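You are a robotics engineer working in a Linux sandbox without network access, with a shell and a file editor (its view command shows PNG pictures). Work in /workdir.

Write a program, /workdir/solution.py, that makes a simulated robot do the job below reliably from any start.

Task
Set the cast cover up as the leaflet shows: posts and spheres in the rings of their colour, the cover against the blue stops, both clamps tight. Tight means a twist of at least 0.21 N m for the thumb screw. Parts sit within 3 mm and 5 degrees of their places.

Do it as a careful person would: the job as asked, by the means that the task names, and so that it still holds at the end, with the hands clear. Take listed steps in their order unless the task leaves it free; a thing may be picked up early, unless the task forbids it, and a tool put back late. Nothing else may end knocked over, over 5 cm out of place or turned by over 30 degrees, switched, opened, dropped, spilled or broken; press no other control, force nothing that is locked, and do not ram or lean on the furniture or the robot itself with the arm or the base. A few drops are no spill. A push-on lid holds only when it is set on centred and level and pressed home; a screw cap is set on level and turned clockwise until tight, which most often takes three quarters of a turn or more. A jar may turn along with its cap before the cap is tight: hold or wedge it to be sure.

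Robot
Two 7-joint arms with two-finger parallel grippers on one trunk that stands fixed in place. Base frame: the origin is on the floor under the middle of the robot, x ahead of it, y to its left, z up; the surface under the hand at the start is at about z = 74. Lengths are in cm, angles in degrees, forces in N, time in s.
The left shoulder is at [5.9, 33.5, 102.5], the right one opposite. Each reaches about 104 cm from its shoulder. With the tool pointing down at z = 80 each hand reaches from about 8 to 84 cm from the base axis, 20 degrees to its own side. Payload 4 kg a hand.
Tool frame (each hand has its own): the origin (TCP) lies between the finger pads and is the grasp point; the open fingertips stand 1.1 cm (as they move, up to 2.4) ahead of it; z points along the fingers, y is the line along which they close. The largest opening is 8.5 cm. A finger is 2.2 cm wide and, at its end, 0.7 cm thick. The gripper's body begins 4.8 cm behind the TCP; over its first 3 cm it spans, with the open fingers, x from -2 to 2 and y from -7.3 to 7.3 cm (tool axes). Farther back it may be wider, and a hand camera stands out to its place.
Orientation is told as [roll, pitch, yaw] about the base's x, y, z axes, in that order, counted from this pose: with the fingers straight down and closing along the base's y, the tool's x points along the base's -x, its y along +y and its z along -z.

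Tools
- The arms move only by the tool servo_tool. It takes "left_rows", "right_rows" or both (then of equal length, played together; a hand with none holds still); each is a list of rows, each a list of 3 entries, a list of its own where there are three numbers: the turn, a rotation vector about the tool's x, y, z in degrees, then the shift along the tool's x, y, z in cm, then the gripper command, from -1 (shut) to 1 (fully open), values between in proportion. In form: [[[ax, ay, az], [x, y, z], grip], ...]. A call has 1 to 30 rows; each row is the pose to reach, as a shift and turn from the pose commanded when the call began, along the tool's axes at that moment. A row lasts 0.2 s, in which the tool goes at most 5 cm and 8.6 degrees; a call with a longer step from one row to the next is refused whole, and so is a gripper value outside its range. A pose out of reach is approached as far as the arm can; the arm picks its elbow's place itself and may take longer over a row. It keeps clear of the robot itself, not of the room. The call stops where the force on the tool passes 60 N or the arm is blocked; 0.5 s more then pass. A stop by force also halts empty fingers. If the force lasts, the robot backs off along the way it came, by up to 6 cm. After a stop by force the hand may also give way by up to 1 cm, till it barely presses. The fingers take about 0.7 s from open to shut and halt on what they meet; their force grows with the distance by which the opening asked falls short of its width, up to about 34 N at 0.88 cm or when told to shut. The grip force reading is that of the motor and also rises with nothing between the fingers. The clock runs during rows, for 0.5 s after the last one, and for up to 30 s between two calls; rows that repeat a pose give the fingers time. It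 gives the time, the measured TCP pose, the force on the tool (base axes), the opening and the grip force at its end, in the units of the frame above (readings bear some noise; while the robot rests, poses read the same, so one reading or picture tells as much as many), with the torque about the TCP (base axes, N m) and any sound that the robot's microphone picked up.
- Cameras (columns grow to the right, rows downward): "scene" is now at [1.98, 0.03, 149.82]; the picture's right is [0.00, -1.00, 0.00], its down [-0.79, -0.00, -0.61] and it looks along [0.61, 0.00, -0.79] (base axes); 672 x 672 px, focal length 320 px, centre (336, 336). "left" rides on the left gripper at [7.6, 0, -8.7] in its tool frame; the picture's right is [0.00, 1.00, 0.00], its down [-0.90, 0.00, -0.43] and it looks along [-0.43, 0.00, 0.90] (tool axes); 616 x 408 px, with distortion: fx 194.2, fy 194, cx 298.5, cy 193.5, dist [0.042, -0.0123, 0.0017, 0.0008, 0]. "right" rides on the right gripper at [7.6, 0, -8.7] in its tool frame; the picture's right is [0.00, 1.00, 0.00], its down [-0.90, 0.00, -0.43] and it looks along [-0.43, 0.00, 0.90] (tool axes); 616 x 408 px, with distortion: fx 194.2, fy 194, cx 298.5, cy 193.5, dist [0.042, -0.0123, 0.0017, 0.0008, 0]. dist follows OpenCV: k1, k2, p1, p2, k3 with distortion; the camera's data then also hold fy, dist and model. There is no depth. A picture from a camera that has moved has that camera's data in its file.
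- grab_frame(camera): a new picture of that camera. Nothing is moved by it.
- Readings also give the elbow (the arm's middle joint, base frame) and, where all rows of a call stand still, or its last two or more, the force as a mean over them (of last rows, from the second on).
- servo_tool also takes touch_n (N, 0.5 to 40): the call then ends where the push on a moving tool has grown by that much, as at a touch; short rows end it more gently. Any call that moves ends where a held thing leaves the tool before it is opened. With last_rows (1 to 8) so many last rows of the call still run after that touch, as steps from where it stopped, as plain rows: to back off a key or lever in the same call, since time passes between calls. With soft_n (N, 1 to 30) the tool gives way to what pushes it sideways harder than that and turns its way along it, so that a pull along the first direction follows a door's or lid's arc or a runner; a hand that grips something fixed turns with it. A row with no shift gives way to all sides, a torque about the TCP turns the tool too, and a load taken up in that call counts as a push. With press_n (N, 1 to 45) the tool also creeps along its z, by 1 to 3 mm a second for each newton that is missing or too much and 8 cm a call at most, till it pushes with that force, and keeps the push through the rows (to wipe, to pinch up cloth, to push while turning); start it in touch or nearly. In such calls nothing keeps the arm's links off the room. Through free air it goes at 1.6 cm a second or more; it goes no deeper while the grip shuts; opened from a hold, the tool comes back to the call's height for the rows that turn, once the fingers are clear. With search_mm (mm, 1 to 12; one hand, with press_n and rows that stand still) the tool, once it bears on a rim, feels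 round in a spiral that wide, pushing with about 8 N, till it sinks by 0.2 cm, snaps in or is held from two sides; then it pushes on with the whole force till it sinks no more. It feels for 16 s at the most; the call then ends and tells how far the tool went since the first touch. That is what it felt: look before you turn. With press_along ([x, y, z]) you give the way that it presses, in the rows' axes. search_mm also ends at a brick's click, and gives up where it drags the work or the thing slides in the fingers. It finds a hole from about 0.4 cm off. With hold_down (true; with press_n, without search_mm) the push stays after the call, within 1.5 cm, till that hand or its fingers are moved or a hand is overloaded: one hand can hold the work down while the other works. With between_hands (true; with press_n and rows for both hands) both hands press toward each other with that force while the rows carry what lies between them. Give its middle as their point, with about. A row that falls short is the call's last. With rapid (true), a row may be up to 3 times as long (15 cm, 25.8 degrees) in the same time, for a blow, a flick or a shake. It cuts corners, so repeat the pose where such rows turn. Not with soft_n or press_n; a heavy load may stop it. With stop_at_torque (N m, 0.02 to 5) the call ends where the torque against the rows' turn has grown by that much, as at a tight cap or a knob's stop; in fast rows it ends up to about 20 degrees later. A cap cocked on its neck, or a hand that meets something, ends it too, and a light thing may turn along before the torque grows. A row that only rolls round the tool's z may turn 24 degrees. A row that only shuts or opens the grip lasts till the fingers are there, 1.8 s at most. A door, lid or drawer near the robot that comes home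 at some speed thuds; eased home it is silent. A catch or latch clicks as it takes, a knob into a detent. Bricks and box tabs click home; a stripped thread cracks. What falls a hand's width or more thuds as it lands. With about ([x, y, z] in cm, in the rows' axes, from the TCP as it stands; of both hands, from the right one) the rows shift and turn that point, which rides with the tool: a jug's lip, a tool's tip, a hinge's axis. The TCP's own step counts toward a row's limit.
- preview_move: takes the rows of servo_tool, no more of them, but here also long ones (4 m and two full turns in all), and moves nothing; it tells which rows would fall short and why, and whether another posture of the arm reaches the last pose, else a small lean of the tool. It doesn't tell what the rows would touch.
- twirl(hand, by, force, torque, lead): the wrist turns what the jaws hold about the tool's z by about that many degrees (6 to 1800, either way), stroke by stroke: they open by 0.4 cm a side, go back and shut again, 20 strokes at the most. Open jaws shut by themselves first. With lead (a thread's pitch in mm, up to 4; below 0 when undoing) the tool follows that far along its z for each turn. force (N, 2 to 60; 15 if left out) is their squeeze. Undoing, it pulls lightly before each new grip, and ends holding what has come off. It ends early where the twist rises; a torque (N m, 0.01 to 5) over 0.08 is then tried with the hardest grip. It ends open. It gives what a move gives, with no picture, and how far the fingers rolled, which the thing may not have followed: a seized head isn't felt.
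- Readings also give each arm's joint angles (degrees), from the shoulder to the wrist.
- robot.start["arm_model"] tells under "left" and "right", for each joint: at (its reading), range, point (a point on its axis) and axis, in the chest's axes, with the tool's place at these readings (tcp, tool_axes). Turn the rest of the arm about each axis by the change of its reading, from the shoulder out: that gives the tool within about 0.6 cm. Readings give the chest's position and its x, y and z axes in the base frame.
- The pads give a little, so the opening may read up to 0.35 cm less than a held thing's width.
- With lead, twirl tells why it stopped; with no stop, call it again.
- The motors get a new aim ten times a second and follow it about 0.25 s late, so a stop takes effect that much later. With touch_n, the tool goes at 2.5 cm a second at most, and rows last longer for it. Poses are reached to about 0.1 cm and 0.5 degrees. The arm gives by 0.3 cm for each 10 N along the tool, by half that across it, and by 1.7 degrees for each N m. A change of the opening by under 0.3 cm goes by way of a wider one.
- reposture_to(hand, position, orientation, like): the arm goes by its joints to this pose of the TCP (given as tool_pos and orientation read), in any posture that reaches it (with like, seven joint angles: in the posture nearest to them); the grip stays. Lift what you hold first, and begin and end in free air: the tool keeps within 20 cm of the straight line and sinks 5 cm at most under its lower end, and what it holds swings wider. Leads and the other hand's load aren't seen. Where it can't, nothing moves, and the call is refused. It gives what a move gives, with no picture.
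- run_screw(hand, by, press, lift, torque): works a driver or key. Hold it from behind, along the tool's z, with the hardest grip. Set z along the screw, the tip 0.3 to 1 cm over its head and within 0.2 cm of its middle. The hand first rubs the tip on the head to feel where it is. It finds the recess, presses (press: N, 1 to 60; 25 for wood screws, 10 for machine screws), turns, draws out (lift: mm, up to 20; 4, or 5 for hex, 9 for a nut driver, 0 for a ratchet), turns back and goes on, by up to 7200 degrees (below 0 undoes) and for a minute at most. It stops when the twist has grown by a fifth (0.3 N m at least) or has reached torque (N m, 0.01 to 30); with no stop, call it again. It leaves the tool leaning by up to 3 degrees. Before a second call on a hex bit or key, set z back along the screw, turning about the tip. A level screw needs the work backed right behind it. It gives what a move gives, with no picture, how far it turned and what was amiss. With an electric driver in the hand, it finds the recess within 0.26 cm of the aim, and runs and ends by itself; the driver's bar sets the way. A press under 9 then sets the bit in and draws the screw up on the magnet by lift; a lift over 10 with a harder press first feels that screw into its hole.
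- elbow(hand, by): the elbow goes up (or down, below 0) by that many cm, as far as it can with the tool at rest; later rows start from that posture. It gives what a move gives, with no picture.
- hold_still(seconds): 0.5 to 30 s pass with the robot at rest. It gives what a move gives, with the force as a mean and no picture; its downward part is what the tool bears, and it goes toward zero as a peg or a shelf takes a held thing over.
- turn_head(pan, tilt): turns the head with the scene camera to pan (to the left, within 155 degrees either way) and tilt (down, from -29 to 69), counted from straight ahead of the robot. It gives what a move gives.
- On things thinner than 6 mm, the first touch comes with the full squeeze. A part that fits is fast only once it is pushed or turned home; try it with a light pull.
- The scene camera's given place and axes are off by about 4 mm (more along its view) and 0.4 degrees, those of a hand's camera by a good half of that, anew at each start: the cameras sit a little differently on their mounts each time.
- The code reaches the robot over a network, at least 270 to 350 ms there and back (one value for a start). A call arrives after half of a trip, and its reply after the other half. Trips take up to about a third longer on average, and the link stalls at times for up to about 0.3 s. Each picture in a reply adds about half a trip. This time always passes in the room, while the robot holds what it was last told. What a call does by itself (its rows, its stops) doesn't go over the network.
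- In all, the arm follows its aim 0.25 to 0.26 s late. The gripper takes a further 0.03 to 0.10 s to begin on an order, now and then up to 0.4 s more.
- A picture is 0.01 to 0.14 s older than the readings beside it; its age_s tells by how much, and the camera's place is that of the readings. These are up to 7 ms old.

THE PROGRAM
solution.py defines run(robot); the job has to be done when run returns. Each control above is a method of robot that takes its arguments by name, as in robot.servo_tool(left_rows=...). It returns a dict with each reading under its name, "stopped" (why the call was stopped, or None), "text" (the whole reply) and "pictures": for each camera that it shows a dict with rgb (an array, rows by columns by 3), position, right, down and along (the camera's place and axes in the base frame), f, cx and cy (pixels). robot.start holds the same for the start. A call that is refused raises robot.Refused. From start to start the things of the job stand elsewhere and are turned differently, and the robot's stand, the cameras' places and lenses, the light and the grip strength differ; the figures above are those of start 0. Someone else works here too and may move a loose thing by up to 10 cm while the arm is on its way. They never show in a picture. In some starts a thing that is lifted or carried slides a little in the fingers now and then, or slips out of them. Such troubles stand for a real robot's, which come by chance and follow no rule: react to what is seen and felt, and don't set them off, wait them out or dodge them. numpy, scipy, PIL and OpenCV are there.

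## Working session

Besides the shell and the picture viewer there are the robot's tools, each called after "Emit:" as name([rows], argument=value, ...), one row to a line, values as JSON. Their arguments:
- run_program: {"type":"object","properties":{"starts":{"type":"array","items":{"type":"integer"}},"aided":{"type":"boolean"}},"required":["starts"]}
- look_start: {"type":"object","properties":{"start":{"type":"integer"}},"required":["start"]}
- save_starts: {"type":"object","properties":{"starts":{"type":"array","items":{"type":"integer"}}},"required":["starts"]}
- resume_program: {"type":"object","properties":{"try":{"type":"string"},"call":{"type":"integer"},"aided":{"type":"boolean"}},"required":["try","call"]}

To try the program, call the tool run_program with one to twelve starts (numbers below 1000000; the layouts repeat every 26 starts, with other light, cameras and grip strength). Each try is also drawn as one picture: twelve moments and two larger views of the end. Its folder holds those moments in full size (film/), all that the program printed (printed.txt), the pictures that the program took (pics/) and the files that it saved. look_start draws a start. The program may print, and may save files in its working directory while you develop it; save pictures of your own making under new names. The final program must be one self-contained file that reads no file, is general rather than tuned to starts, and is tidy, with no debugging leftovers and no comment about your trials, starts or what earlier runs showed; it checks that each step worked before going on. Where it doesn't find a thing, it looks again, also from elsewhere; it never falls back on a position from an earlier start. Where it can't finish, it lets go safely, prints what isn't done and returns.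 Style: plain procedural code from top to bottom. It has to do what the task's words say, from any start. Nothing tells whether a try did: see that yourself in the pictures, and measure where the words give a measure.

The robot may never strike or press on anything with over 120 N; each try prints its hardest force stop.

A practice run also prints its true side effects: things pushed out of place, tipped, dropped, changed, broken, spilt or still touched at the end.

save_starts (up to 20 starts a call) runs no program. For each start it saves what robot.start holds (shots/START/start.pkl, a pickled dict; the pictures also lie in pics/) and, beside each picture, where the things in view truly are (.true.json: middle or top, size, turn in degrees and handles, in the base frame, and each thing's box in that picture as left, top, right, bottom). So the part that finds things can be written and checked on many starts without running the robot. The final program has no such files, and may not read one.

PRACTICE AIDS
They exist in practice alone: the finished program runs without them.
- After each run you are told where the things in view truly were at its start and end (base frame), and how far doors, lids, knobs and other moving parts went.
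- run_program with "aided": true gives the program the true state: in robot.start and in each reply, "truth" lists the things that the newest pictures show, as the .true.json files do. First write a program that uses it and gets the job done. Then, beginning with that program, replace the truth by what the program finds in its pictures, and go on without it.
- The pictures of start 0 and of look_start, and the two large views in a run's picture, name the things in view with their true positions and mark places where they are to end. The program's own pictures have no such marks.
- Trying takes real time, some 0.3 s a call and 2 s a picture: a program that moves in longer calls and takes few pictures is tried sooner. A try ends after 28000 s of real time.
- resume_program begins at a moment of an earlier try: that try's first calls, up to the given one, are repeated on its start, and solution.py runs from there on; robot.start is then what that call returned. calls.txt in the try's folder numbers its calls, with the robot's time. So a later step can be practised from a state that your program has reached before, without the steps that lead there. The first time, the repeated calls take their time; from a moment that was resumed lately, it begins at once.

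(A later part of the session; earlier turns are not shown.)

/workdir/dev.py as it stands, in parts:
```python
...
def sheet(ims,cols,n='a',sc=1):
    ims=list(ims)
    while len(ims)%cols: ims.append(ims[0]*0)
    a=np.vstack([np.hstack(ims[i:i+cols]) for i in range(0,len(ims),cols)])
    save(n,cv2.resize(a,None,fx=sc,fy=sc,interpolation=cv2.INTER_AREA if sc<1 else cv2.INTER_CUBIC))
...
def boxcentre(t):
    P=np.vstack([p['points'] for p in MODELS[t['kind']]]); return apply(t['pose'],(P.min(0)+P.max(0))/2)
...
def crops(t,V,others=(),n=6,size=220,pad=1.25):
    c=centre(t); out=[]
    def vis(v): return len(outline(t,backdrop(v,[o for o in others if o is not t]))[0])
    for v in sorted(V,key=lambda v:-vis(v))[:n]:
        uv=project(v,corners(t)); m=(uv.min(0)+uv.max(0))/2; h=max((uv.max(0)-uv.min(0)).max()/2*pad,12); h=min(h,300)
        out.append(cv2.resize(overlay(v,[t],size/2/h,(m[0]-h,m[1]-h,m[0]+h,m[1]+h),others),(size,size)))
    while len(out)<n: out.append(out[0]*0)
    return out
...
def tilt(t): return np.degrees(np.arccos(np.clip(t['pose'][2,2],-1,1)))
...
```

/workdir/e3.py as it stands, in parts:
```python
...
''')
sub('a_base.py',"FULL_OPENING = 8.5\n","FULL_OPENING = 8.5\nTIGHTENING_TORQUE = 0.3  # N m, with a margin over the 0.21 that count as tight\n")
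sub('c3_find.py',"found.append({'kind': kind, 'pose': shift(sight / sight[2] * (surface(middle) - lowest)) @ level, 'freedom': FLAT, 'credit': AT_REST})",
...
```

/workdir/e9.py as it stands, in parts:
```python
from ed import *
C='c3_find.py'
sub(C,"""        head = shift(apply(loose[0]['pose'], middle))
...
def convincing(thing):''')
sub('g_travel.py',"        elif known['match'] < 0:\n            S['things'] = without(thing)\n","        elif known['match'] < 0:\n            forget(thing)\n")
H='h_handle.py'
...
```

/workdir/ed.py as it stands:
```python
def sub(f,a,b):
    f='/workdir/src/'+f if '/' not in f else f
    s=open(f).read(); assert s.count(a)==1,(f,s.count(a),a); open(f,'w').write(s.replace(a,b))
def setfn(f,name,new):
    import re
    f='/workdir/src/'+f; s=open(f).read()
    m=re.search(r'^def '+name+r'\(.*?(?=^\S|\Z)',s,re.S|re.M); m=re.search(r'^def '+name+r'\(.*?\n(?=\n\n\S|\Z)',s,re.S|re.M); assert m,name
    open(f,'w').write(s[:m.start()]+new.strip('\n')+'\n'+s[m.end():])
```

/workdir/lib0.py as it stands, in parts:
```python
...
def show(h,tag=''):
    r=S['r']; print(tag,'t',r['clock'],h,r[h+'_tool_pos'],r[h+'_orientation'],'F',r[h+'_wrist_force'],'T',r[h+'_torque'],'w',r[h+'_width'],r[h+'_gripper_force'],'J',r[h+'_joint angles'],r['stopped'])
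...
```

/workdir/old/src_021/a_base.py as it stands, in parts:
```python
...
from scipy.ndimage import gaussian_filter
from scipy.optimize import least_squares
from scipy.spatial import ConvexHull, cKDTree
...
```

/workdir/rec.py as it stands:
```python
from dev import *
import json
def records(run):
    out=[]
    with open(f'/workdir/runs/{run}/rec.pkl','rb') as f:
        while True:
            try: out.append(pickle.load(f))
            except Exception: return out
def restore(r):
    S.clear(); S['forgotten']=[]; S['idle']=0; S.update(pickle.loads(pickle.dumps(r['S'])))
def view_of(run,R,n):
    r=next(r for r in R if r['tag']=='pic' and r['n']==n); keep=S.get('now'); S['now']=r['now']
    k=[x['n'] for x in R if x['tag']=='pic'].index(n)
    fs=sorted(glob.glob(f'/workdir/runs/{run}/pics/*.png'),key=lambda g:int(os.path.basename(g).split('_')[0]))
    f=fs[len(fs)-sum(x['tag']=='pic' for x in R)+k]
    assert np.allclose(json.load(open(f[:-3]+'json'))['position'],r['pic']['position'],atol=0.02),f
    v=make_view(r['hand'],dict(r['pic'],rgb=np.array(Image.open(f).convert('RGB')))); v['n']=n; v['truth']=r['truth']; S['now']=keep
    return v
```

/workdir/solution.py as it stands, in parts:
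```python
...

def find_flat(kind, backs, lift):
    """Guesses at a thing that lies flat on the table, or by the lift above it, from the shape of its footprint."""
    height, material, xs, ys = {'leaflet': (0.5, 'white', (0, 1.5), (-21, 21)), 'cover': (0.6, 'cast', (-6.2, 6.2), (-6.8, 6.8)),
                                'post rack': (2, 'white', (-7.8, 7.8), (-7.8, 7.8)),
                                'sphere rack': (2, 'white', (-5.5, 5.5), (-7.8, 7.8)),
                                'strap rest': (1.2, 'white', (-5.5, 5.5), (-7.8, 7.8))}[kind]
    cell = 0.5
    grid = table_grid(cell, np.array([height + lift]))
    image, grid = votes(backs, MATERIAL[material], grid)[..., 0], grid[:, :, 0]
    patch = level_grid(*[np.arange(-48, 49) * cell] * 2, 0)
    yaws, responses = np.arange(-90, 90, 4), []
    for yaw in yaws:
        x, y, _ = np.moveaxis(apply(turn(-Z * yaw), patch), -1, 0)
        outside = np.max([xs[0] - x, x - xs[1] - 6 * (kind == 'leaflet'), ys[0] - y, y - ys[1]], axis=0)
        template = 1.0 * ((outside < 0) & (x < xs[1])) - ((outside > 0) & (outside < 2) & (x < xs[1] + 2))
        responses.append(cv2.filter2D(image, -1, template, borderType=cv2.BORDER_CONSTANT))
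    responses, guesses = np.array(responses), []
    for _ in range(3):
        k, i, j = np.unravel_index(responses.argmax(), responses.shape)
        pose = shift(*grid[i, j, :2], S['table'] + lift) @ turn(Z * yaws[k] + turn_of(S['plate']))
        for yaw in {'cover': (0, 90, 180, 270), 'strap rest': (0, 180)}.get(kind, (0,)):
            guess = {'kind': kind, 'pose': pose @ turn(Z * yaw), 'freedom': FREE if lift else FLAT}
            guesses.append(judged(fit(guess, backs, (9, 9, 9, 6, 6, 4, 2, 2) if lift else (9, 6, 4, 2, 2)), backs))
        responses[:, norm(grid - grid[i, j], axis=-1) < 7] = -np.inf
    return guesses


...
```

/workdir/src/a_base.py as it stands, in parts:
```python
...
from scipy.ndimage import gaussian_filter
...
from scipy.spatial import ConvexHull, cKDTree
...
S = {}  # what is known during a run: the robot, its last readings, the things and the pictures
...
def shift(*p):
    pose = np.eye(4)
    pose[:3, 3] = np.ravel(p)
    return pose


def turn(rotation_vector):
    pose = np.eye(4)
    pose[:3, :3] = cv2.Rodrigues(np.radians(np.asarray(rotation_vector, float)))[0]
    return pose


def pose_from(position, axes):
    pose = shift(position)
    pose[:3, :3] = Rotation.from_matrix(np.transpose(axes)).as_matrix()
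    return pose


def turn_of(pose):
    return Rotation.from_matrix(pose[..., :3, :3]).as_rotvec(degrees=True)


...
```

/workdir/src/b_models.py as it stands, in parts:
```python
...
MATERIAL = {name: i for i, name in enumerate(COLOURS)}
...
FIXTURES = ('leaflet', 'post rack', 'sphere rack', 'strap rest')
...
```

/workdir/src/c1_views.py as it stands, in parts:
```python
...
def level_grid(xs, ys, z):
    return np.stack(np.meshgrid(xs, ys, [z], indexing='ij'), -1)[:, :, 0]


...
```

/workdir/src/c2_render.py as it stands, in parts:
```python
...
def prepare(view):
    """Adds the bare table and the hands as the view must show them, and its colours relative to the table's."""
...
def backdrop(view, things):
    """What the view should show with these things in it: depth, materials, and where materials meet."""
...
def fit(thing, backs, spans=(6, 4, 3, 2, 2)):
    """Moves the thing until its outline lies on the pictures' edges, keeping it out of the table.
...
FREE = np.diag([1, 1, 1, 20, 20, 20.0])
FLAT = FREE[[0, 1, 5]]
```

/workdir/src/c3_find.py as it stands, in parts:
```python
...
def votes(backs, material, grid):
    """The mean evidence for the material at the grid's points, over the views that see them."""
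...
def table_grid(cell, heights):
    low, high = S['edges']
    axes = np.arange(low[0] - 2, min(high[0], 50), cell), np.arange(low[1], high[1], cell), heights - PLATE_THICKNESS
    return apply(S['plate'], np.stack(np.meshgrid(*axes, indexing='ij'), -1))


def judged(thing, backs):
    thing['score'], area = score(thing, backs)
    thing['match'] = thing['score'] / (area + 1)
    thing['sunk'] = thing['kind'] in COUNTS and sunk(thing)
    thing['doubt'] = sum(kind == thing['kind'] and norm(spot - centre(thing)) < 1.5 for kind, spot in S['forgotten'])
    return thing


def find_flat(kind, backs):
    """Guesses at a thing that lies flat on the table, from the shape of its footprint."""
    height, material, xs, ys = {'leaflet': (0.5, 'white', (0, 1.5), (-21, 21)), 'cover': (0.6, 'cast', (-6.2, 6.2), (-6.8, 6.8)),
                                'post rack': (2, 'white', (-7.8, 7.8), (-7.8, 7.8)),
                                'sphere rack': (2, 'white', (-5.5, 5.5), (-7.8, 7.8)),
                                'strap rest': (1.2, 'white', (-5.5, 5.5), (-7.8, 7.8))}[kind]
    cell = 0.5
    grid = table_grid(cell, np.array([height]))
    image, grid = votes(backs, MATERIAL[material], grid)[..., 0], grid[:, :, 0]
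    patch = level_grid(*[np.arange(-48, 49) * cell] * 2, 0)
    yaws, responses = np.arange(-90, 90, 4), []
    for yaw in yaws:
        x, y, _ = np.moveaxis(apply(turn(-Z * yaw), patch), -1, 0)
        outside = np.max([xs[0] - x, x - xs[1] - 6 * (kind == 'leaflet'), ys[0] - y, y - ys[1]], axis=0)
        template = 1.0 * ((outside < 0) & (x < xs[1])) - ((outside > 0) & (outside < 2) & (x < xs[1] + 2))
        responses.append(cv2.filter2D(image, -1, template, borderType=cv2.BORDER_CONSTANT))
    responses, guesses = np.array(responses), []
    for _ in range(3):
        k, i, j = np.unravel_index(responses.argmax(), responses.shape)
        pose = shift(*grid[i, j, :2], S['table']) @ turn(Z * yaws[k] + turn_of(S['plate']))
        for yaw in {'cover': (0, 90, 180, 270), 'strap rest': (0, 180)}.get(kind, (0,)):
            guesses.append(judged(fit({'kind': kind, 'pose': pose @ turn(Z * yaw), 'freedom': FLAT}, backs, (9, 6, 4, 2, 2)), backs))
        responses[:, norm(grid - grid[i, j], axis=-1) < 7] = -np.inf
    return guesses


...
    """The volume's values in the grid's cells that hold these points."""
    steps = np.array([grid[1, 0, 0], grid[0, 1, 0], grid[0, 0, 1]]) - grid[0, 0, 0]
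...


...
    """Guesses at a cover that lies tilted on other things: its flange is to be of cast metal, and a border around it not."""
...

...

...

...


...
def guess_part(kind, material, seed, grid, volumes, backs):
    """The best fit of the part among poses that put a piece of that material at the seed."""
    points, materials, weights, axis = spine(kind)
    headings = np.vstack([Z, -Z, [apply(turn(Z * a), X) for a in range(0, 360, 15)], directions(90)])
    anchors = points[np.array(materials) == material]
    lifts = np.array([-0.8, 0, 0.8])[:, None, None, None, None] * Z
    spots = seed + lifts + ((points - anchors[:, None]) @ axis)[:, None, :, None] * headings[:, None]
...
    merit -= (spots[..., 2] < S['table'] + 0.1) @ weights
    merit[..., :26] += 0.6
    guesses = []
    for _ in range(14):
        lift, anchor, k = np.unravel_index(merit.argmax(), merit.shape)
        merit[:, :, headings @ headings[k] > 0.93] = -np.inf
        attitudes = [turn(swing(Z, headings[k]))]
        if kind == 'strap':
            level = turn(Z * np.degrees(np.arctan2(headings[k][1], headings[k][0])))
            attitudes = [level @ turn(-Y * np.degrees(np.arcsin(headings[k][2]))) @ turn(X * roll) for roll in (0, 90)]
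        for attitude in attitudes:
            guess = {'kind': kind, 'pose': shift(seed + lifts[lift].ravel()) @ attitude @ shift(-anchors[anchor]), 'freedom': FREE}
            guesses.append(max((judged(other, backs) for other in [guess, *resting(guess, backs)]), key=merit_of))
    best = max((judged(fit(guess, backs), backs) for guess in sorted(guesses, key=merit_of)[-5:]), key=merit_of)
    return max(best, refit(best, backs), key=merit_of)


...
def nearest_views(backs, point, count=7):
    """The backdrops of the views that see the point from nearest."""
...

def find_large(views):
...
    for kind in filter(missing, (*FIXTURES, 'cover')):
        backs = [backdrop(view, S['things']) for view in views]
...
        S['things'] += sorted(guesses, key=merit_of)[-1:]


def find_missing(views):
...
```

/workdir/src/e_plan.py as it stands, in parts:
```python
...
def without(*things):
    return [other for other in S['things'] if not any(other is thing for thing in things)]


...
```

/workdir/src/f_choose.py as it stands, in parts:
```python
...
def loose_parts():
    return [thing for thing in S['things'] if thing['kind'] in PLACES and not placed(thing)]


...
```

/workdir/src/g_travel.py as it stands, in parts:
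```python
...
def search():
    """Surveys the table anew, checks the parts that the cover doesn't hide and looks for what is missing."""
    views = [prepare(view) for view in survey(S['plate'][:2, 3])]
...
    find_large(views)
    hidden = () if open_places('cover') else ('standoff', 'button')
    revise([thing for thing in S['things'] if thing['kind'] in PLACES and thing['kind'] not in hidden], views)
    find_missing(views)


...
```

```bash
cd /workdir && export OMP_NUM_THREADS=1; python - <<'E'
from ed import *
sub('c3_find.py','''def find_flat(kind, backs, lift):
    """Guesses at a thing that lies flat on the table, or by the lift above it, from the shape of its footprint."""''','''def find_flat(kind, backs):
    """Guesses at a thing that lies flat on the table, from the shape of its footprint."""''')
sub('c3_find.py',"grid = table_grid(cell, np.array([height + lift]))","grid = table_grid(cell, np.array([height]))")
sub('c3_find.py',"""        pose = shift(*grid[i, j, :2], S['table'] + lift) @ turn(Z * yaws[k] + turn_of(S['plate']))
        for yaw in {'cover': (0, 90, 180, 270), 'strap rest': (0, 180)}.get(kind, (0,)):
            guess = {'kind': kind, 'pose': pose @ turn(Z * yaw), 'freedom': FREE if lift else FLAT}
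            guesses.append(judged(fit(guess, backs, (9, 9, 9, 6, 6, 4, 2, 2) if lift else (9, 6, 4, 2, 2)), backs))
        responses[:, norm(grid - grid[i, j], axis=-1) < 7] = -np.inf
    return guesses
""","""        pose = shift(*grid[i, j, :2], S['table']) @ turn(Z * yaws[k] + turn_of(S['plate']))
        for yaw in {'cover': (0, 90, 180, 270), 'strap rest': (0, 180)}.get(kind, (0,)):
            guesses.append(judged(fit({'kind': kind, 'pose': pose @ turn(Z * yaw), 'freedom': FLAT}, backs, (9, 6, 4, 2, 2)), backs))
        responses[:, norm(grid - grid[i, j], axis=-1) < 7] = -np.inf
    return guesses


def look_up(volume, grid, points):
    \"\"\"The volume's values in the grid's cells that hold these points.\"\"\"
    steps = np.array([grid[1, 0, 0], grid[0, 1, 0], grid[0, 0, 1]]) - grid[0, 0, 0]
    cells = np.round((points - grid[0, 0, 0]) @ inv(steps)).astype(int).clip(0, np.array(grid.shape[:3]) - 1)
    return volume[tuple(np.moveaxis(cells, -1, 0))]


def find_cover_askew(backs):
    \"\"\"Guesses at a cover that lies tilted on other things: its flange is to be of cast metal, and a border around it not.\"\"\"
    grid = table_grid(0.5, np.arange(0.4, 13, 0.6))
    volume = votes(backs, MATERIAL['cast'], grid)
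    seed = grid[np.unravel_index(gaussian_filter(volume, (6, 6, 2)).argmax(), volume.shape)]
    patch = level_grid(np.linspace(-6.8, 6.8, 13), np.linspace(-7.4, 7.4, 13), 0.4).reshape(-1, 3)
    weights = np.where((abs(patch[:, :2]) < (6.2, 6.8)).all(1), 1, -1.5)

    def attitudes(x):
        return (Rotation.from_rotvec(x[3:].T * (1, 1, 0), degrees=True) * Rotation.from_rotvec(x[3:].T * Z, degrees=True)).as_matrix()

    def misfit(x):
        return -look_up(volume, grid, seed + x[:3].T[:, None] + patch @ attitudes(x).transpose(0, 2, 1)) @ weights

    x = differential_evolution(misfit, [(-5, 5)] * 3 + [(-50, 50)] * 3, popsize=60, maxiter=150, seed=0,
                               polish=False, vectorized=True, updating='deferred').x
    near, pose = nearest_views(backs, seed), pose_from(seed + x[:3], attitudes(x).T)
    guesses = [{'kind': 'cover', 'pose': pose @ turn(Z * yaw), 'freedom': FREE} for yaw in (0, 90, 180, 270)]
    return [judged(fit(guess, near, (9, 9, 6, 6, 4, 2, 2)), backs) for guess in guesses]
""")
sub('c3_find.py',"""    steps = np.array([grid[1, 0, 0], grid[0, 1, 0], grid[0, 0, 1]]) - grid[0, 0, 0]
    cells = np.round((spots - grid[0, 0, 0]) @ inv(steps)).astype(int).clip(0, np.array(grid.shape[:3]) - 1)
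    merit = sum(w * volumes[m][tuple(np.moveaxis(cells[..., k, :], -1, 0))] for k, (m, w) in enumerate(zip(materials, weights)))
""","""    merit = sum(w * look_up(volumes[m], grid, spots[..., k, :]) for k, (m, w) in enumerate(zip(materials, weights)))
""")
setfn('c3_find.py','find_large','''
def find_large(views):
    """Adds the missing fixtures and the cover that the views show."""
    for kind in filter(missing, (*FIXTURES, 'cover')):
        backs = [backdrop(view, S['things']) for view in views]
        guesses = list(filter(convincing, find_flat(kind, backs)))
        if kind == 'cover' and not any(guess['support'] > 0.45 for guess in guesses):
            guesses += filter(convincing, find_cover_askew(backs))
        S['things'] += sorted(guesses, key=merit_of)[-1:]
''')
sub('a_base.py',"from scipy.optimize import least_squares","from scipy.optimize import differential_evolution, least_squares")
sub('g_travel.py',"""    find_large(views)
    hidden""","""    S['things'] = without(*[thing for thing in loose_parts() if thing['kind'] == 'cover'])
    find_large(views)
    hidden""")
E
cat > w14.py <<'E'
from rec import *
run='022_start127'; R=records(run); L=[r for r in R if r['tag']=='large']; print([(r['n'],len(r['views'])) for r in L]); ims=[]; seen=set()
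for r in L:
    if r['n'] in seen or r['n'] not in eval(sys.argv[1]): continue
    seen.add(r['n']); restore(r); V=[prepare(view_of(run,R,k)) for k in r['views']]; t0=time.time(); find_large(V)
    c=[t for t in S['things'] if t['kind']=='cover']
    print(r['n'],len(V),'%.0fs'%(time.time()-t0),[(boxcentre(t),round(tilt(t)),round(t['match'],2),round(t['support'],2)) for t in c],flush=True)
    if c and len(V)>2 and len(ims)<8: ims+=crops(c[0],V,without(c[0]),n=4,size=300)
if ims: sheet(ims,4,n=sys.argv[2])
E
(timeout 400 python w14.py "(365,399,433,437)" b > v/o1.txt 2>&1 &); timeout 400 python w14.py "(283,287,331)" a; sleep 25; cat v/o1.txt
```

```text
[(283, 20), (283, 20), (287, 2), (331, 20), (331, 20), (365, 20), (365, 20), (399, 20), (399, 20), (433, 20), (433, 20), (437, 2)]
283 20 7s [(array([48.68, -0.07, 80.29]), 31, np.float64(0.7), np.float64(0.52))]
287 2 2s [(array([48.71, -0.09, 80.41]), 31, np.float64(0.74), np.float64(0.55))]
331 20 6s [(array([48.71, -0.01, 80.35]), 31, np.float64(0.72), np.float64(0.51))]
[(283, 20), (283, 20), (287, 2), (331, 20), (331, 20), (365, 20), (365, 20), (399, 20), (399, 20), (433, 20), (433, 20), (437, 2)]
365 20 7s [(array([48.7 , -0.04, 80.35]), 31, np.float64(0.73), np.float64(0.53))]
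399 20 8s [(array([48.71, -0.05, 80.31]), 31, np.float64(0.73), np.float64(0.51))]
433 20 5s [(array([48.68, -0.06, 80.3 ]), 31, np.float64(0.7), np.float64(0.5))]
437 2 1s []
```

View /workdir/v/a.png

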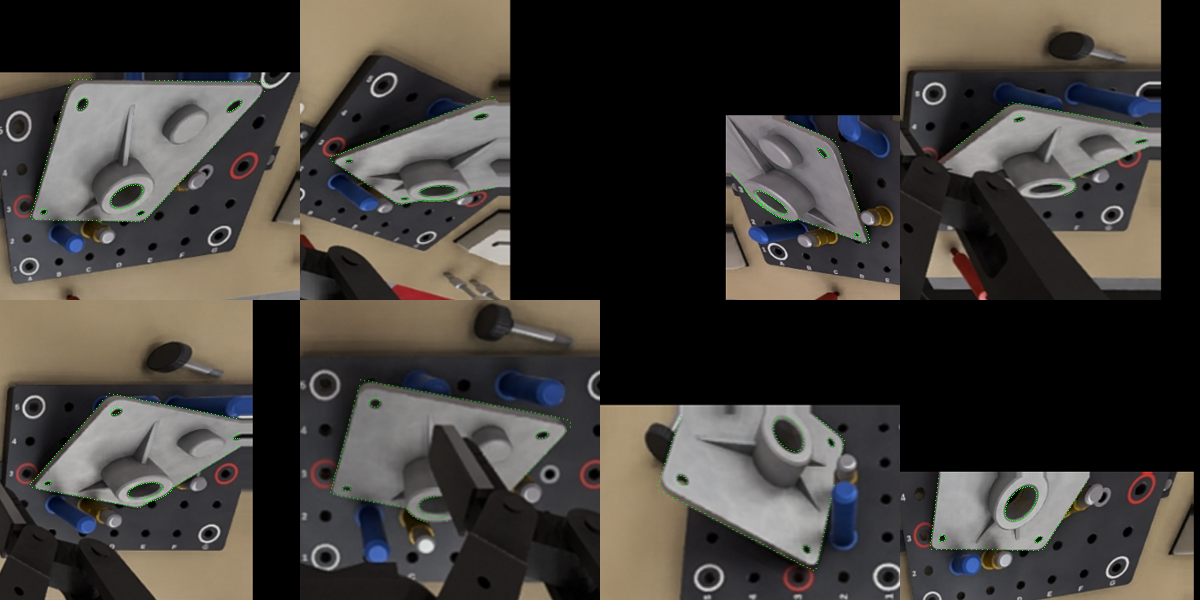

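```bash
cd /workdir; cat mk.sh; wc -l src/*; cat src/h_handle.py
```

```text
#!/bin/bash
cd /workdir
if [ "$1" = final ]; then cat src/[a-w]*.py > solution.py; else cat src/[a-x]*.py > solution.py; fi
python -m py_compile solution.py && wc -l solution.py
    87 src/a_base.py
   177 src/b_models.py
   107 src/c1_views.py
   219 src/c2_render.py
   337 src/c3_find.py
   103 src/d_motion.py
   220 src/e_plan.py
   153 src/f_choose.py
   212 src/g_travel.py
   357 src/h_handle.py
   100 src/x_debug.py
  2072 total


# ---------------------------------------------------------------- picking up and setting down

def set_fingers(hand, opening):
    S['opening'][hand] = opening
    call('servo_tool', **{hand + '_rows': to_rows(tool(hand), [tool(hand)], hand)})


def holding():
    """Whether the load is still between the fingers; if not, it counts as missing from now on."""
    load = S['load']
    if load and abs(S['now'][load['hand'] + '_width'] - load['width']) > 0.45:
        S['load'] = None
    return S['load'] is not None


def withdraw(hand, opening):
    """Opens the fingers and draws them back along their own line."""
    set_fingers(hand, opening)
    S['load'] = None
    follow({hand: [tool(hand) @ shift(-BACK_OFF * Z)]})


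def reach_for(hand, pose, opening):
    """Brings the open fingers along their own line to the pose; tells whether they got there untouched."""
    S['opening'][hand] = opening
    if not go(hand, pose @ shift(-BACK_OFF * Z)):
        return False
    near = pose @ shift(-4 * Z)
    if not follow({hand: [near]}, step=0.5, touch_n=12)['stopped'] and settle(hand, near):
        if not follow({hand: [pose]}, step=0.5, touch_n=6)['stopped'] or pose_error(hand, pose)[0] < 0.3:
            return True
    follow({hand: [pose @ shift(-BACK_OFF * Z)]})
    return False


def centred(grip, kind, width):
    """A part's pose in the tool frame once the closing pads have centred and squared it."""
    holds = [hold for hold in HOLDS[kind] + SPARE_HOLDS.get(kind, []) if hold[1] == width]
    own, _, low, high = max(holds, key=lambda hold: abs((grip @ hold[0])[1, 1]) - 0.001 * norm((grip @ hold[0])[:3, 3]))
    frame = grip @ own
    middle = apply(frame, (low + high) / 2 * Z)
    on_flats = kind == 'strap' or own[2, 2] < 0.5
    tilt = swing(frame[:3, 1], np.sign(frame[1, 1]) * Y) if on_flats else swing(frame[:3, 2], frame[:3, 2] * (1, 0, 1))
    return shift(middle * (1, 0, 1)) @ turn(tilt) @ shift(-middle) @ grip


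def pick_up(plan):
    """Grasps the thing as planned and lifts it clear; tells whether it is in the hand."""
    hand, thing = plan['hand'], plan['thing']
    if not reach_for(hand, plan['pick'], plan['opening']):
        return False
    set_fingers(hand, 0)
    S['load'] = {'hand': hand, 'kind': thing['kind'], 'width': plan['width'],
                 'grip': centred(inv(tool(hand)) @ squared(thing), thing['kind'], plan['width'])}
    rise = 2.5 + (thing['kind'] == 'screw') * thing['pose'][2, 2]
    stuck = holding() and follow({hand: [shift(rise * Z) @ tool(hand)]}, step=0.5, touch_n=22)['stopped']
    if holding() and not stuck:
        S['things'] = without(thing)
        return True
    withdraw(hand, max(plan['opening'], min(S['now'][hand + '_width'] + 0.5, FULL_OPENING)))
    if stuck and thing['kind'] == 'screw' and thing['pose'][2, 2] > 0.98:
        turn_screw(thing, by=-1800, lead=-1.25)
    else:
        forget(thing)
    return False


def turn_screw(screw, **twirl):
    """Twirls an upright thumb screw by its knob until the robot stops; returns the hand, and why it stopped."""
    maps, options = terrain(without(screw)), []
    poses = spun('screw', shift(apply(screw['pose'], 0.95 * Z))) @ pointing_down(0) @ shift(-fingertip(3.0) * Z)
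    for hand in HANDS:
        costs = strain(hand, poses) + (arm_shape(hand, poses)[2] / 90) ** 2
        options.append((*best_stance(poses, costs, 3.0, maps, 0)[:2], hand))
    _, pose, hand = min(options, key=lambda option: option[0])
    if pose is None or not reach_for(hand, pose, 4.8):
        return hand, ''
    for _ in range(4):
        stopped = call('twirl', hand=hand, **twirl)['stopped']
        if stopped or S['now'][hand + '_width'] < 3.2:
            break
    withdraw(hand, 4.8)
    return hand, stopped or ''


def measure_grip():
    """Corrects where the load sits in the fingers, from the pictures of both hands."""
    load = S['load']
    kind, pose = load['kind'], tool(load['hand'])
    backs = [backdrop(prepare(snap(hand)), S['things']) for hand in HANDS]
    x, y, z = pose[:3, :3].T
    freedom = np.array([np.r_[0.3 * x, 0, 0, 0], np.r_[0.03 * y, 0, 0, 0], np.r_[0.3 * z, 0, 0, 0],
                        np.r_[0, 0, 0, 6 * y], np.r_[0, 0, 0, 0.7 * x], np.r_[0, 0, 0, (6 if kind == 'cover' else 0.7) * z]])
    length = (pose @ load['grip'])[:3, :3] @ spine(kind)[3]
    slides = [0 * Z, -0.7 * Z, *[distance * length for distance in (-2.4, -1.2, 1.2, 2.4) if kind in ('post', 'pillar', 'strap')]]
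    guesses = [{'kind': kind, 'pose': shift(slide) @ pose @ turn(Y * angle) @ load['grip'], 'freedom': freedom,
                'credit': 1 / (1 + 0.1 * norm(slide) + 0.005 * abs(angle))} for slide in slides for angle in (0, -15, 15)]
    found = max((judged(fit(guess, backs), backs) for guess in guesses), key=merit_of)
    if found['support'] > 0.15 and found['match'] > 0:
        load['grip'] = inv(pose) @ found['pose']


def stance_at(goal, near):
    """The tool pose that sets the load at the goal, as like this one as may be, and the opening to let go with."""
    load, maps = S['load'], terrain(S['things'])
    kind, pose = load['kind'], goal['pose']
    if kind in ROUND:
        held = near @ load['grip']
        pose = shift(pose[:3, 3] - held[:3, 3]) @ held
        pose[:3, :3] = turn(swing(held[:3, 2], goal['pose'][:3, 2]))[:3, :3] @ held[:3, :3]
    poses = spun(kind, pose) @ inv(load['grip'])
    costs = np.minimum(strain(load['hand'], poses), 20) + angle_between(poses, near) / 15
    return best_stance(poses, costs, load['width'], maps, slack_at(kind, goal) + 0.2)[1:]


def above(pose):
    """The tool pose raised so far that the load is in plain view and clear of everything."""
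    load = S['load']
    lowest = apply(pose @ load['grip'], part_skin(load['kind']))[:, 2].min()
    room = headroom(carried(load['hand']), pose, terrain(S['things'])[TRAVEL])
    return shift(Z * max(S['plate'][2, 3] + 8.5 - lowest, 1.7 - room)) @ pose


def press_down(hand, force, way=0 * X, **options):
    follow({hand: [shift(way) @ tool(hand)]}, step=0.25, rest=2, press_n=force, press_along=(-tool(hand)[2, :3]).tolist(), **options)


def push_in(hand, pose, kind):
    """Lowers the load into its hole, feeling for it if it lands on the rim; tells whether it went in."""
    depth = ENTRY[kind][0]
    if not settle(hand, shift(Z * (depth + 1.3)) @ pose):
        return False
    follow({hand: [shift(Z * depth) @ pose, shift(-0.3 * Z) @ pose]}, step=0.35, touch_n=8, soft_n=2)
    if holding() and tool(hand)[2, 3] - pose[2, 3] > 0.45:
        press_down(hand, 8, search_mm=5)
    offset = (tool(hand) - pose)[:3, 3]
    # A sphere can pivot between the pads, so that the hand sinks although the stud stays outside.
    return holding() and (norm(offset) if kind == 'sphere' else offset[2]) < 0.5


def push_screw_in(hand, pose):
    """Taps around for the strap's hole, then lowers the screw until its tip stands in the thread; tells whether it got there."""
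    origin = (pose @ S['load']['grip'])[:3, 3]
    holes = [apply(strap['pose'], SCREW_REACH * X) for strap in S['things'] if strap['kind'] == 'strap']
    entry = shift(min((hole - origin for hole in holes), key=norm) * (1, 1, 0) + SCREW_LENGTH * Z) @ pose
    for tap in range(10):
        spot = shift(apply(turn(Z * 137.5 * tap), 0.14 * np.sqrt(tap) * X)) @ entry
        if not settle(hand, shift(Z * (0.8 if tap else 1.8)) @ spot) or not holding():
            return False
        follow({hand: [shift(-1.6 * Z) @ spot]}, step=0.25, touch_n=5, soft_n=2)
        if tool(hand)[2, 3] < entry[2, 3] - 0.8:
            follow({hand: [shift(1.7 * Z) @ pose]}, step=0.4, touch_n=8, soft_n=3)
            follow({hand: [shift(0.2 * Z) @ pose]}, step=0.15, touch_n=5, soft_n=2)
            break
        entry[2, 3] = tool(hand)[2, 3]
        follow({hand: [shift(0.8 * Z) @ tool(hand)]})
    return holding() and tool(hand)[2, 3] - pose[2, 3] < 1.1


def slide_to_stops(hand, pose):
    """Lowers the cover a little short of its stops and slides it up to them; tells whether it got there."""
    inward = S['plate'][:3, :3] @ (X + Y)
    start = shift(-0.45 * inward) @ pose
    if not settle(hand, shift(2.5 * Z) @ start):
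        return False
    follow({hand: [shift(0.3 * Z) @ start]}, step=0.5, touch_n=6)
    if tool(hand)[2, 3] - pose[2, 3] > 0.7:
        return False
    settle(hand, shift(0.05 * inward + 0.3 * Z) @ pose, within=0.05)
    follow({hand: [shift(0.05 * inward - 0.3 * Z) @ pose]}, step=0.2, touch_n=6)
    return holding()


def lay_down(hand, pose):
    if not settle(hand, shift(2 * Z) @ pose, within=0.3):
        return False
    follow({hand: [shift(-0.1 * Z) @ pose]}, step=0.4, touch_n=5)
    return holding()


def set_down(goal, pose):
    """Carries the load to the goal, lets go of it there and looks at it; tells whether it got there."""
    hand, kind = S['load']['hand'], S['load']['kind']
    for _ in range(3):
        if not go(hand, above(pose)) or not holding():
            return False
        watched = goal['hole'] and watch(hand, goal['pose'][:3, 3], [tool(hand), pose, pose @ shift(-BACK_OFF * Z)])
        if not holding():
            return False
        if watched:
            measure_grip()
        pose, opening = stance_at(goal, pose)
        if pose is None or (pose_error(hand, above(pose))[1] > 12 and not go(hand, above(pose))) or not holding():
            return False
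        if not goal['hole']:
            done = lay_down(hand, pose)
        elif kind == 'cover':
            done = slide_to_stops(hand, pose)
        else:
            done = push_screw_in(hand, pose) if kind == 'screw' else push_in(hand, pose, kind)
        if not holding():
            return False
        if done:
            height = (tool(hand) @ S['load']['grip'])[2, 3] - goal['pose'][2, 3]
            thing = seated(kind, shift(Z * height * (kind == 'screw')) @ goal['pose']) if goal['hole'] else lying(kind, goal['pose'])
            withdraw(hand, opening)
            S['things'].append(thing)
            revise([thing], [prepare(snap(camera)) for camera in (HANDS if watched else [hand])])
            return True
        follow({hand: [above(pose)]})
    return False


def put_aside():
    """Lays the load down on a free spot of the table."""
    load = S['load']
    thing = {'kind': load['kind'], 'pose': tool(load['hand']) @ load['grip']}
    for spot, _ in free_spots(terrain(S['things']), centre(thing)):
        pose = shift(spot - np.r_[centre(thing)[:2], corners(thing)[:, 2].min()]) @ tool(load['hand'])
        pose = shift(Z * max(0, S['table'] + 0.2 - apply(pose, carried(load['hand']))[:, 2].min())) @ pose
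        arrived = strain(load['hand'], pose) < np.inf and go(load['hand'], above(pose))
        if not holding():
            return
        if arrived:
            break
    else:
        pose = shift(Z * (S['table'] - corners(thing)[:, 2].min())) @ tool(load['hand'])
    follow({load['hand']: [pose]}, step=0.5, touch_n=5)
    withdraw(load['hand'], load['width'] + 1.5)


def move_part(plan):
    """Looks closely at the part, then picks it up and sets it down as planned; tells whether nothing went amiss."""
    hand, thing, goal = plan['hand'], plan['thing'], plan['goal']
    S['hand'], S['opening'][hand] = hand, plan['opening']
    if not inspect(thing, hand, plan['pick'] @ shift(-BACK_OFF * Z)):
        S['failures'].append((hand, plan['pick']))
        return True
    checked = plan_move(hand, thing, goal, terrain(without(thing)), plan['spare'], plan['pick'])
    if checked['cost'] > plan['cost'] + 2 + S['idle'] or placed(thing):
        return True
    if not pick_up(checked):
        S['failures'].append((hand, checked['pick']))
        return False
    if set_down(goal, checked['put']):
        return True
    if holding():
        S['failures'].append((hand, checked['put']))
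        put_aside()
    return False


def drag(plan):
    """Presses the shut fingertips on the part and slides it; it counts as missing until it is seen again."""
    hand = plan['hand']
    if reach_for(hand, shift(0.4 * Z) @ plan['pick'], 0):
        press_down(hand, 6)
        press_down(hand, 6, plan['way'])
        follow({hand: [tool(hand) @ shift(-BACK_OFF * Z)]})
    S['failures'].append((hand, plan['pick']))
    S['things'] = without(plan['thing'])


def tighten(screw):
    """Turns the thumb screw in; tells whether it resists with the twist asked for and is seen down on its strap."""
    hand, stopped = turn_screw(screw, by=1800, lead=1.25, torque=TIGHTENING_TORQUE)
    place = min(places('screw'), key=lambda place: norm(place - screw['pose']))
    if 'twist' in stopped:
        screw.update(seated('screw', shift(0.3 * Z) @ place))
        watched = watch(hand, place[:3, 3], [tool(hand)])
        revise([screw], [prepare(snap(camera)) for camera in (HANDS if watched else [hand])])
    screw['tight'] = 'twist' in stopped and screw['pose'][2, 3] - place[2, 3] < 0.45
    screw['faults'] = screw.get('faults', 0) + (not screw['tight'])
    return screw['tight']


# ---------------------------------------------------------------- the job

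def find_everything():
    """Finds the plate, calibrates the cameras on it and finds the things; tells whether the plate was found."""
    first = [make_view(name, picture) for name, picture in S['now']['pictures'].items()]
    place = find_plate(first)
    for _ in range(3):
        views = survey((46, 0) if place is None else place)
        place = find_plate(views) if place is None else place
        S['plate'] = None if place is None else calibrate(views + [view for view in first if view['name'] in HANDS], place)
        if S['plate'] is not None:
            break
        place = None
    else:
        return False
    S['table'], S['things'] = S['plate'][2, 3] - PLATE_THICKNESS, [{'kind': 'plate', 'pose': S['plate']}]
    S['edges'] = np.array([[-19, -55], [40, 55]])
    S['edges'] = find_table_edges([prepare(view) for view in views])
    find_missing([prepare(view) for view in views])
    return True


def next_step():
    """The kind of part that the leaflet's first unfinished step is about, or None."""
    for kind in PLACES:
        if open_places(kind) or (kind == 'screw' and slack_screws()):
            return kind


def slack_screws():
    return [thing for thing in S['things'] if thing['kind'] == 'screw' and placed(thing) and not thing.get('tight')]


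def count_lost():
    return sum(map(missing, (*COUNTS, *FIXTURES)))


def count_done():
    return sum(placed(thing) + thing.get('tight', False) for thing in S['things'])


def advance(kind):
    """Makes one move on this step; tells whether nothing went amiss."""
    if not open_places(kind):
        return tighten(slack_screws()[0])
    plan = next_plan(kind)
    if 'way' in plan:
        drag(plan)
    return 'goal' in plan and move_part(plan)


def work():
    """Goes from move to move, with a new survey whenever something is amiss and as the last check."""
    if count_lost():
        search()
    for _ in range(90):
        kind, lost, done = next_step(), count_lost(), count_done()
        smooth = kind is not None and advance(kind)
        S['idle'] = 0 if count_done() > done else S['idle'] + 1
        if not smooth or count_lost() > lost:
            search()
            if next_step() is None or S['idle'] > 16:
                return


def run(robot):
    start = robot.start
    S.clear()
    S.update(robot=robot, now=start, arms=start['arm_model'], chest=start['chest position'],
             plate=None, things=[], load=None, failures=[], forgotten=[], surveys=0, idle=0, hand='left', tan={},
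             opening=dict.fromkeys(HANDS, FULL_OPENING), mounts={name: np.eye(4) for name in start['pictures']},
             shoulder={hand: np.add(start['chest position'], start['arm_model'][hand]['point'][1]) for hand in HANDS})
    if not find_everything():
        print('Not done: the fixture plate was not found.')
        return
    work()
    for hand in HANDS:
        go(hand, home(hand))
    print('Done.' if next_step() is None else f'Not done: the leaflet\'s steps from the {next_step()} on.')
```

```bash
cd /workdir; cat src/a_base.py; grep -n "75\.6" src/*.py; cat src/d_motion.py; cat ed.py
```

```text
"""Sets the cast cover up on the fixture plate, step by step as the leaflet shows.

Both hand cameras survey the table and are calibrated on the plate's rings. Every thing is a set
of convex pieces whose outline is fitted to the pictures. Grasps are searched against a height map
of those pieces, a held part is measured by both cameras, and each part is looked at once it is set.
Lengths are in cm and angles in degrees; a pose is a 4 x 4 matrix.
"""
from functools import cache
from itertools import product

import cv2
import numpy as np
from numpy.linalg import inv, norm
from scipy.ndimage import gaussian_filter
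from scipy.optimize import differential_evolution, least_squares
from scipy.spatial import ConvexHull, cKDTree
from scipy.spatial.transform import Rotation

HANDS = ('left', 'right')
SIDE = {'left': 1, 'right': -1}
OTHER = {'left': 'right', 'right': 'left'}
X, Y, Z = np.eye(3)
PITCH = 4.0
PLATE_THICKNESS = 1.6
RINGS = {'white': [(2, 3), (2, -3), (-2, 3), (-2, -3)], 'blue': [(-1, 2), (2, 1), (2, -1)],
         'gold': [(-1, 1), (1, 1), (0, -1)], 'red': [(0, 3), (0, -3)]}
CAMERA_IN_TOOL = np.array([7.6, 0, -8.7])
UPPER_ARM, FOREARM, WRIST = 42.1, 31.4, 31.0
FULL_OPENING = 8.5
TIGHTENING_TORQUE = 0.3  # N m, with a margin over the 0.21 that count as tight

S = {}  # what is known during a run: the robot, its last readings, the things and the pictures


# ---------------------------------------------------------------- poses

def unit(v):
    return v / (norm(v, axis=-1, keepdims=True) + 1e-12)


def beyond(value, low, high):
    return np.maximum(np.maximum(low - value, value - high), 0)


def angle_of(cosine):
    return np.degrees(np.arccos(np.clip(cosine, -1, 1)))


def shift(*p):
    pose = np.eye(4)
    pose[:3, 3] = np.ravel(p)
    return pose


def turn(rotation_vector):
    pose = np.eye(4)
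    pose[:3, :3] = cv2.Rodrigues(np.radians(np.asarray(rotation_vector, float)))[0]
    return pose


def pose_from(position, axes):
    pose = shift(position)
    pose[:3, :3] = Rotation.from_matrix(np.transpose(axes)).as_matrix()
    return pose


def turn_of(pose):
    return Rotation.from_matrix(pose[..., :3, :3]).as_rotvec(degrees=True)


def angle_between(poses, pose):
    return angle_of(((poses[..., :3, :3] * pose[:3, :3]).sum((-1, -2)) - 1) / 2)


def swing(a, b):
    """The smallest rotation vector that takes the direction a to b."""
    axis = np.cross(a, b)
    return unit(axis if norm(axis) > 1e-9 else np.cross(a, X + 0.3 * Y)) * np.degrees(np.arctan2(norm(axis), a @ b))


def apply(pose, points):
    return np.asarray(points, float) @ pose[:3, :3].T + pose[:3, 3]


def pointing_down(yaw, lean=0):
    """A tool orientation; a positive lean points the fingers toward the camera's side."""
    return turn(Z * yaw) @ turn(Y * (180 + lean))
src/c1_views.py:43:    grid = level_grid(np.arange(20, 90, cell), np.arange(-50, 50, cell), 75.6)


# ---------------------------------------------------------------- moving

def call(name, **arguments):
    """The robot's reply; a refused call counts as a stopped one."""
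    try:
        reply = getattr(S['robot'], name)(**arguments)
    except S['robot'].Refused as refusal:
        return {'stopped': 'refused', 'text': str(refusal)}
    if 'left_tool_pos' in reply:
        S['now'] = reply
    return reply


def tool(hand):
    roll, pitch, yaw = S['now'][hand + '_orientation']
    return shift(S['now'][hand + '_tool_pos']) @ turn(Z * yaw) @ turn(Y * pitch) @ turn(X * roll) @ turn(Y * 180)


def arm_shape(hand, poses):
    """Reach, wrist bend and wrist roll of the arm at these tool poses, with its elbow up and a little out."""
    shoulder = S['shoulder'][hand]
    wrist = poses[..., :3, 3] - WRIST * poses[..., :3, 2]
    reach = norm(wrist - shoulder, axis=-1, keepdims=True)
    line = (wrist - shoulder) / reach
    along = (UPPER_ARM ** 2 - FOREARM ** 2 + reach ** 2) / (2 * reach)
    up = unit(Z - line * line[..., 2:])
    out = 0.9 * up + 0.43 * SIDE[hand] * np.cross(up, line)
    elbow = shoulder + along * line + out * np.sqrt(np.maximum(UPPER_ARM ** 2 - along ** 2, 0))
    f = np.einsum('...i,...ij->...j', unit(wrist - elbow), poses[..., :3, :3])
    return reach[..., 0], angle_of(f[..., 2]), np.degrees(np.arctan2(-f[..., 1], f[..., 0]))


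def arm(hand, angles):
    """The tool's pose and the joints' places and axes at these joint angles."""
    model, pose = S['arms'][hand], shift(S['chest'])
    points, axes = [], []
    for point, axis, change in zip(np.array(model['point']), np.array(model['axis']), angles - model['at']):
        points.append(apply(pose, point))
        axes.append(pose[:3, :3] @ axis)
        pose = pose @ shift(point) @ turn(axis * change) @ shift(-point)
    return pose @ pose_from(model['tcp'], model['tool_axes']), np.array(points), np.array(axes)


def within_joints(hand, poses):
    """Whether the arm, turning its joints as little as it can, follows these poses within their ranges and with its elbow up."""
    angles, (low, high) = np.array(S['now'][hand + '_joint angles']), np.transpose(S['arms'][hand]['range'])
    pose, points, axes = arm(hand, angles)
    for target in poses:
        slopes = np.c_[np.cross(axes, pose[:3, 3] - points) / 100, axes]
        error = np.r_[(target - pose)[:3, 3] / 100, np.radians(turn_of(target @ inv(pose)))]
        step = np.degrees(slopes @ np.linalg.solve(slopes.T @ slopes + 1e-5 * np.eye(6), error))
        angles = angles + step
        pose, points, axes = arm(hand, angles)
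        if beyond(angles, low - 1, high + 1).any() or points[3, 2] < 100 or abs(step).max() > 40:
            return False
    return angles[5] > 5 and not beyond(angles, low + 4, high - 4).any()


def sweep(start, end, extra_roll=0, turning=(0, 1)):
    """Poses on the line from start to end; the tool turns over the given stretch of it."""
    lean = swing(start[:3, 2], end[:3, 2])
    roll = turn_of(inv(turn(lean) @ start) @ end)[2]
    roll -= extra_roll * np.sign(roll)
    path = np.array([turn(lean * s) @ start @ turn(Z * roll * s) for s in np.interp(np.linspace(0, 1, 41), turning, (0, 1))])
    path[:, :3, 3] = np.linspace(start[:3, 3], end[:3, 3], 41)
    return path


def to_rows(base, poses, hand):
    local = inv(base) @ np.asarray(poses)
    grip = float(np.clip(2 * S['opening'][hand] / FULL_OPENING - 1, -1, 1))
    return [[w.tolist(), pose[:3, 3].tolist(), grip] for w, pose in zip(turn_of(local), local)]


def follow(paths, step=4.6, rest=0, **options):
    """Leads one hand or both through their lists of poses, in rows of at most that step."""
    times = {}
    for hand, path in paths.items():
        path = np.array([tool(hand), *path])
        moves = inv(path[:-1]) @ path[1:]
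        lengths = np.maximum(norm(moves[:, :3, 3], axis=1) / step, norm(turn_of(moves), axis=1) / 8)
        times[hand] = path, moves, np.r_[0, np.cumsum(lengths + 1e-9)]
    count = max(1, int(np.ceil(max(t[-1] for _, _, t in times.values()))))
    stations = {}
    for hand, (path, moves, t) in times.items():
        places = np.interp(np.linspace(0, t[-1], count + 1), t, np.arange(len(t)))
        legs = np.minimum(places.astype(int), len(moves) - 1)
        stations[hand] = [path[i] @ shift(moves[i, :3, 3] * s) @ turn(turn_of(moves[i]) * s)
                          for i, s in zip(legs, places - legs)]
        stations[hand] += stations[hand][-1:] * rest
    first = 0
    while first < count + rest:
        last = min(first + 30, count + rest)
        while any(norm(turn_of(inv(p[first]) @ np.array(p[first:last + 1])), axis=1).max() > 172 for p in stations.values()):
            last -= 1
        reply = call('servo_tool', **{hand + '_rows': to_rows(p[first], p[first + 1:last + 1], hand)
                                      for hand, p in stations.items()}, **options)
        if reply['stopped'] or 'out of reach' in reply['text']:
            break
        first = last
    return reply
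def sub(f,a,b):
    f='/workdir/src/'+f if '/' not in f else f
    s=open(f).read(); assert s.count(a)==1,(f,s.count(a),a); open(f,'w').write(s.replace(a,b))
def setfn(f,name,new):
    import re
    f='/workdir/src/'+f; s=open(f).read()
    m=re.search(r'^def '+name+r'\(.*?(?=^\S|\Z)',s,re.S|re.M); m=re.search(r'^def '+name+r'\(.*?\n(?=\n\n\S|\Z)',s,re.S|re.M); assert m,name
    open(f,'w').write(s[:m.start()]+new.strip('\n')+'\n'+s[m.end():])
```

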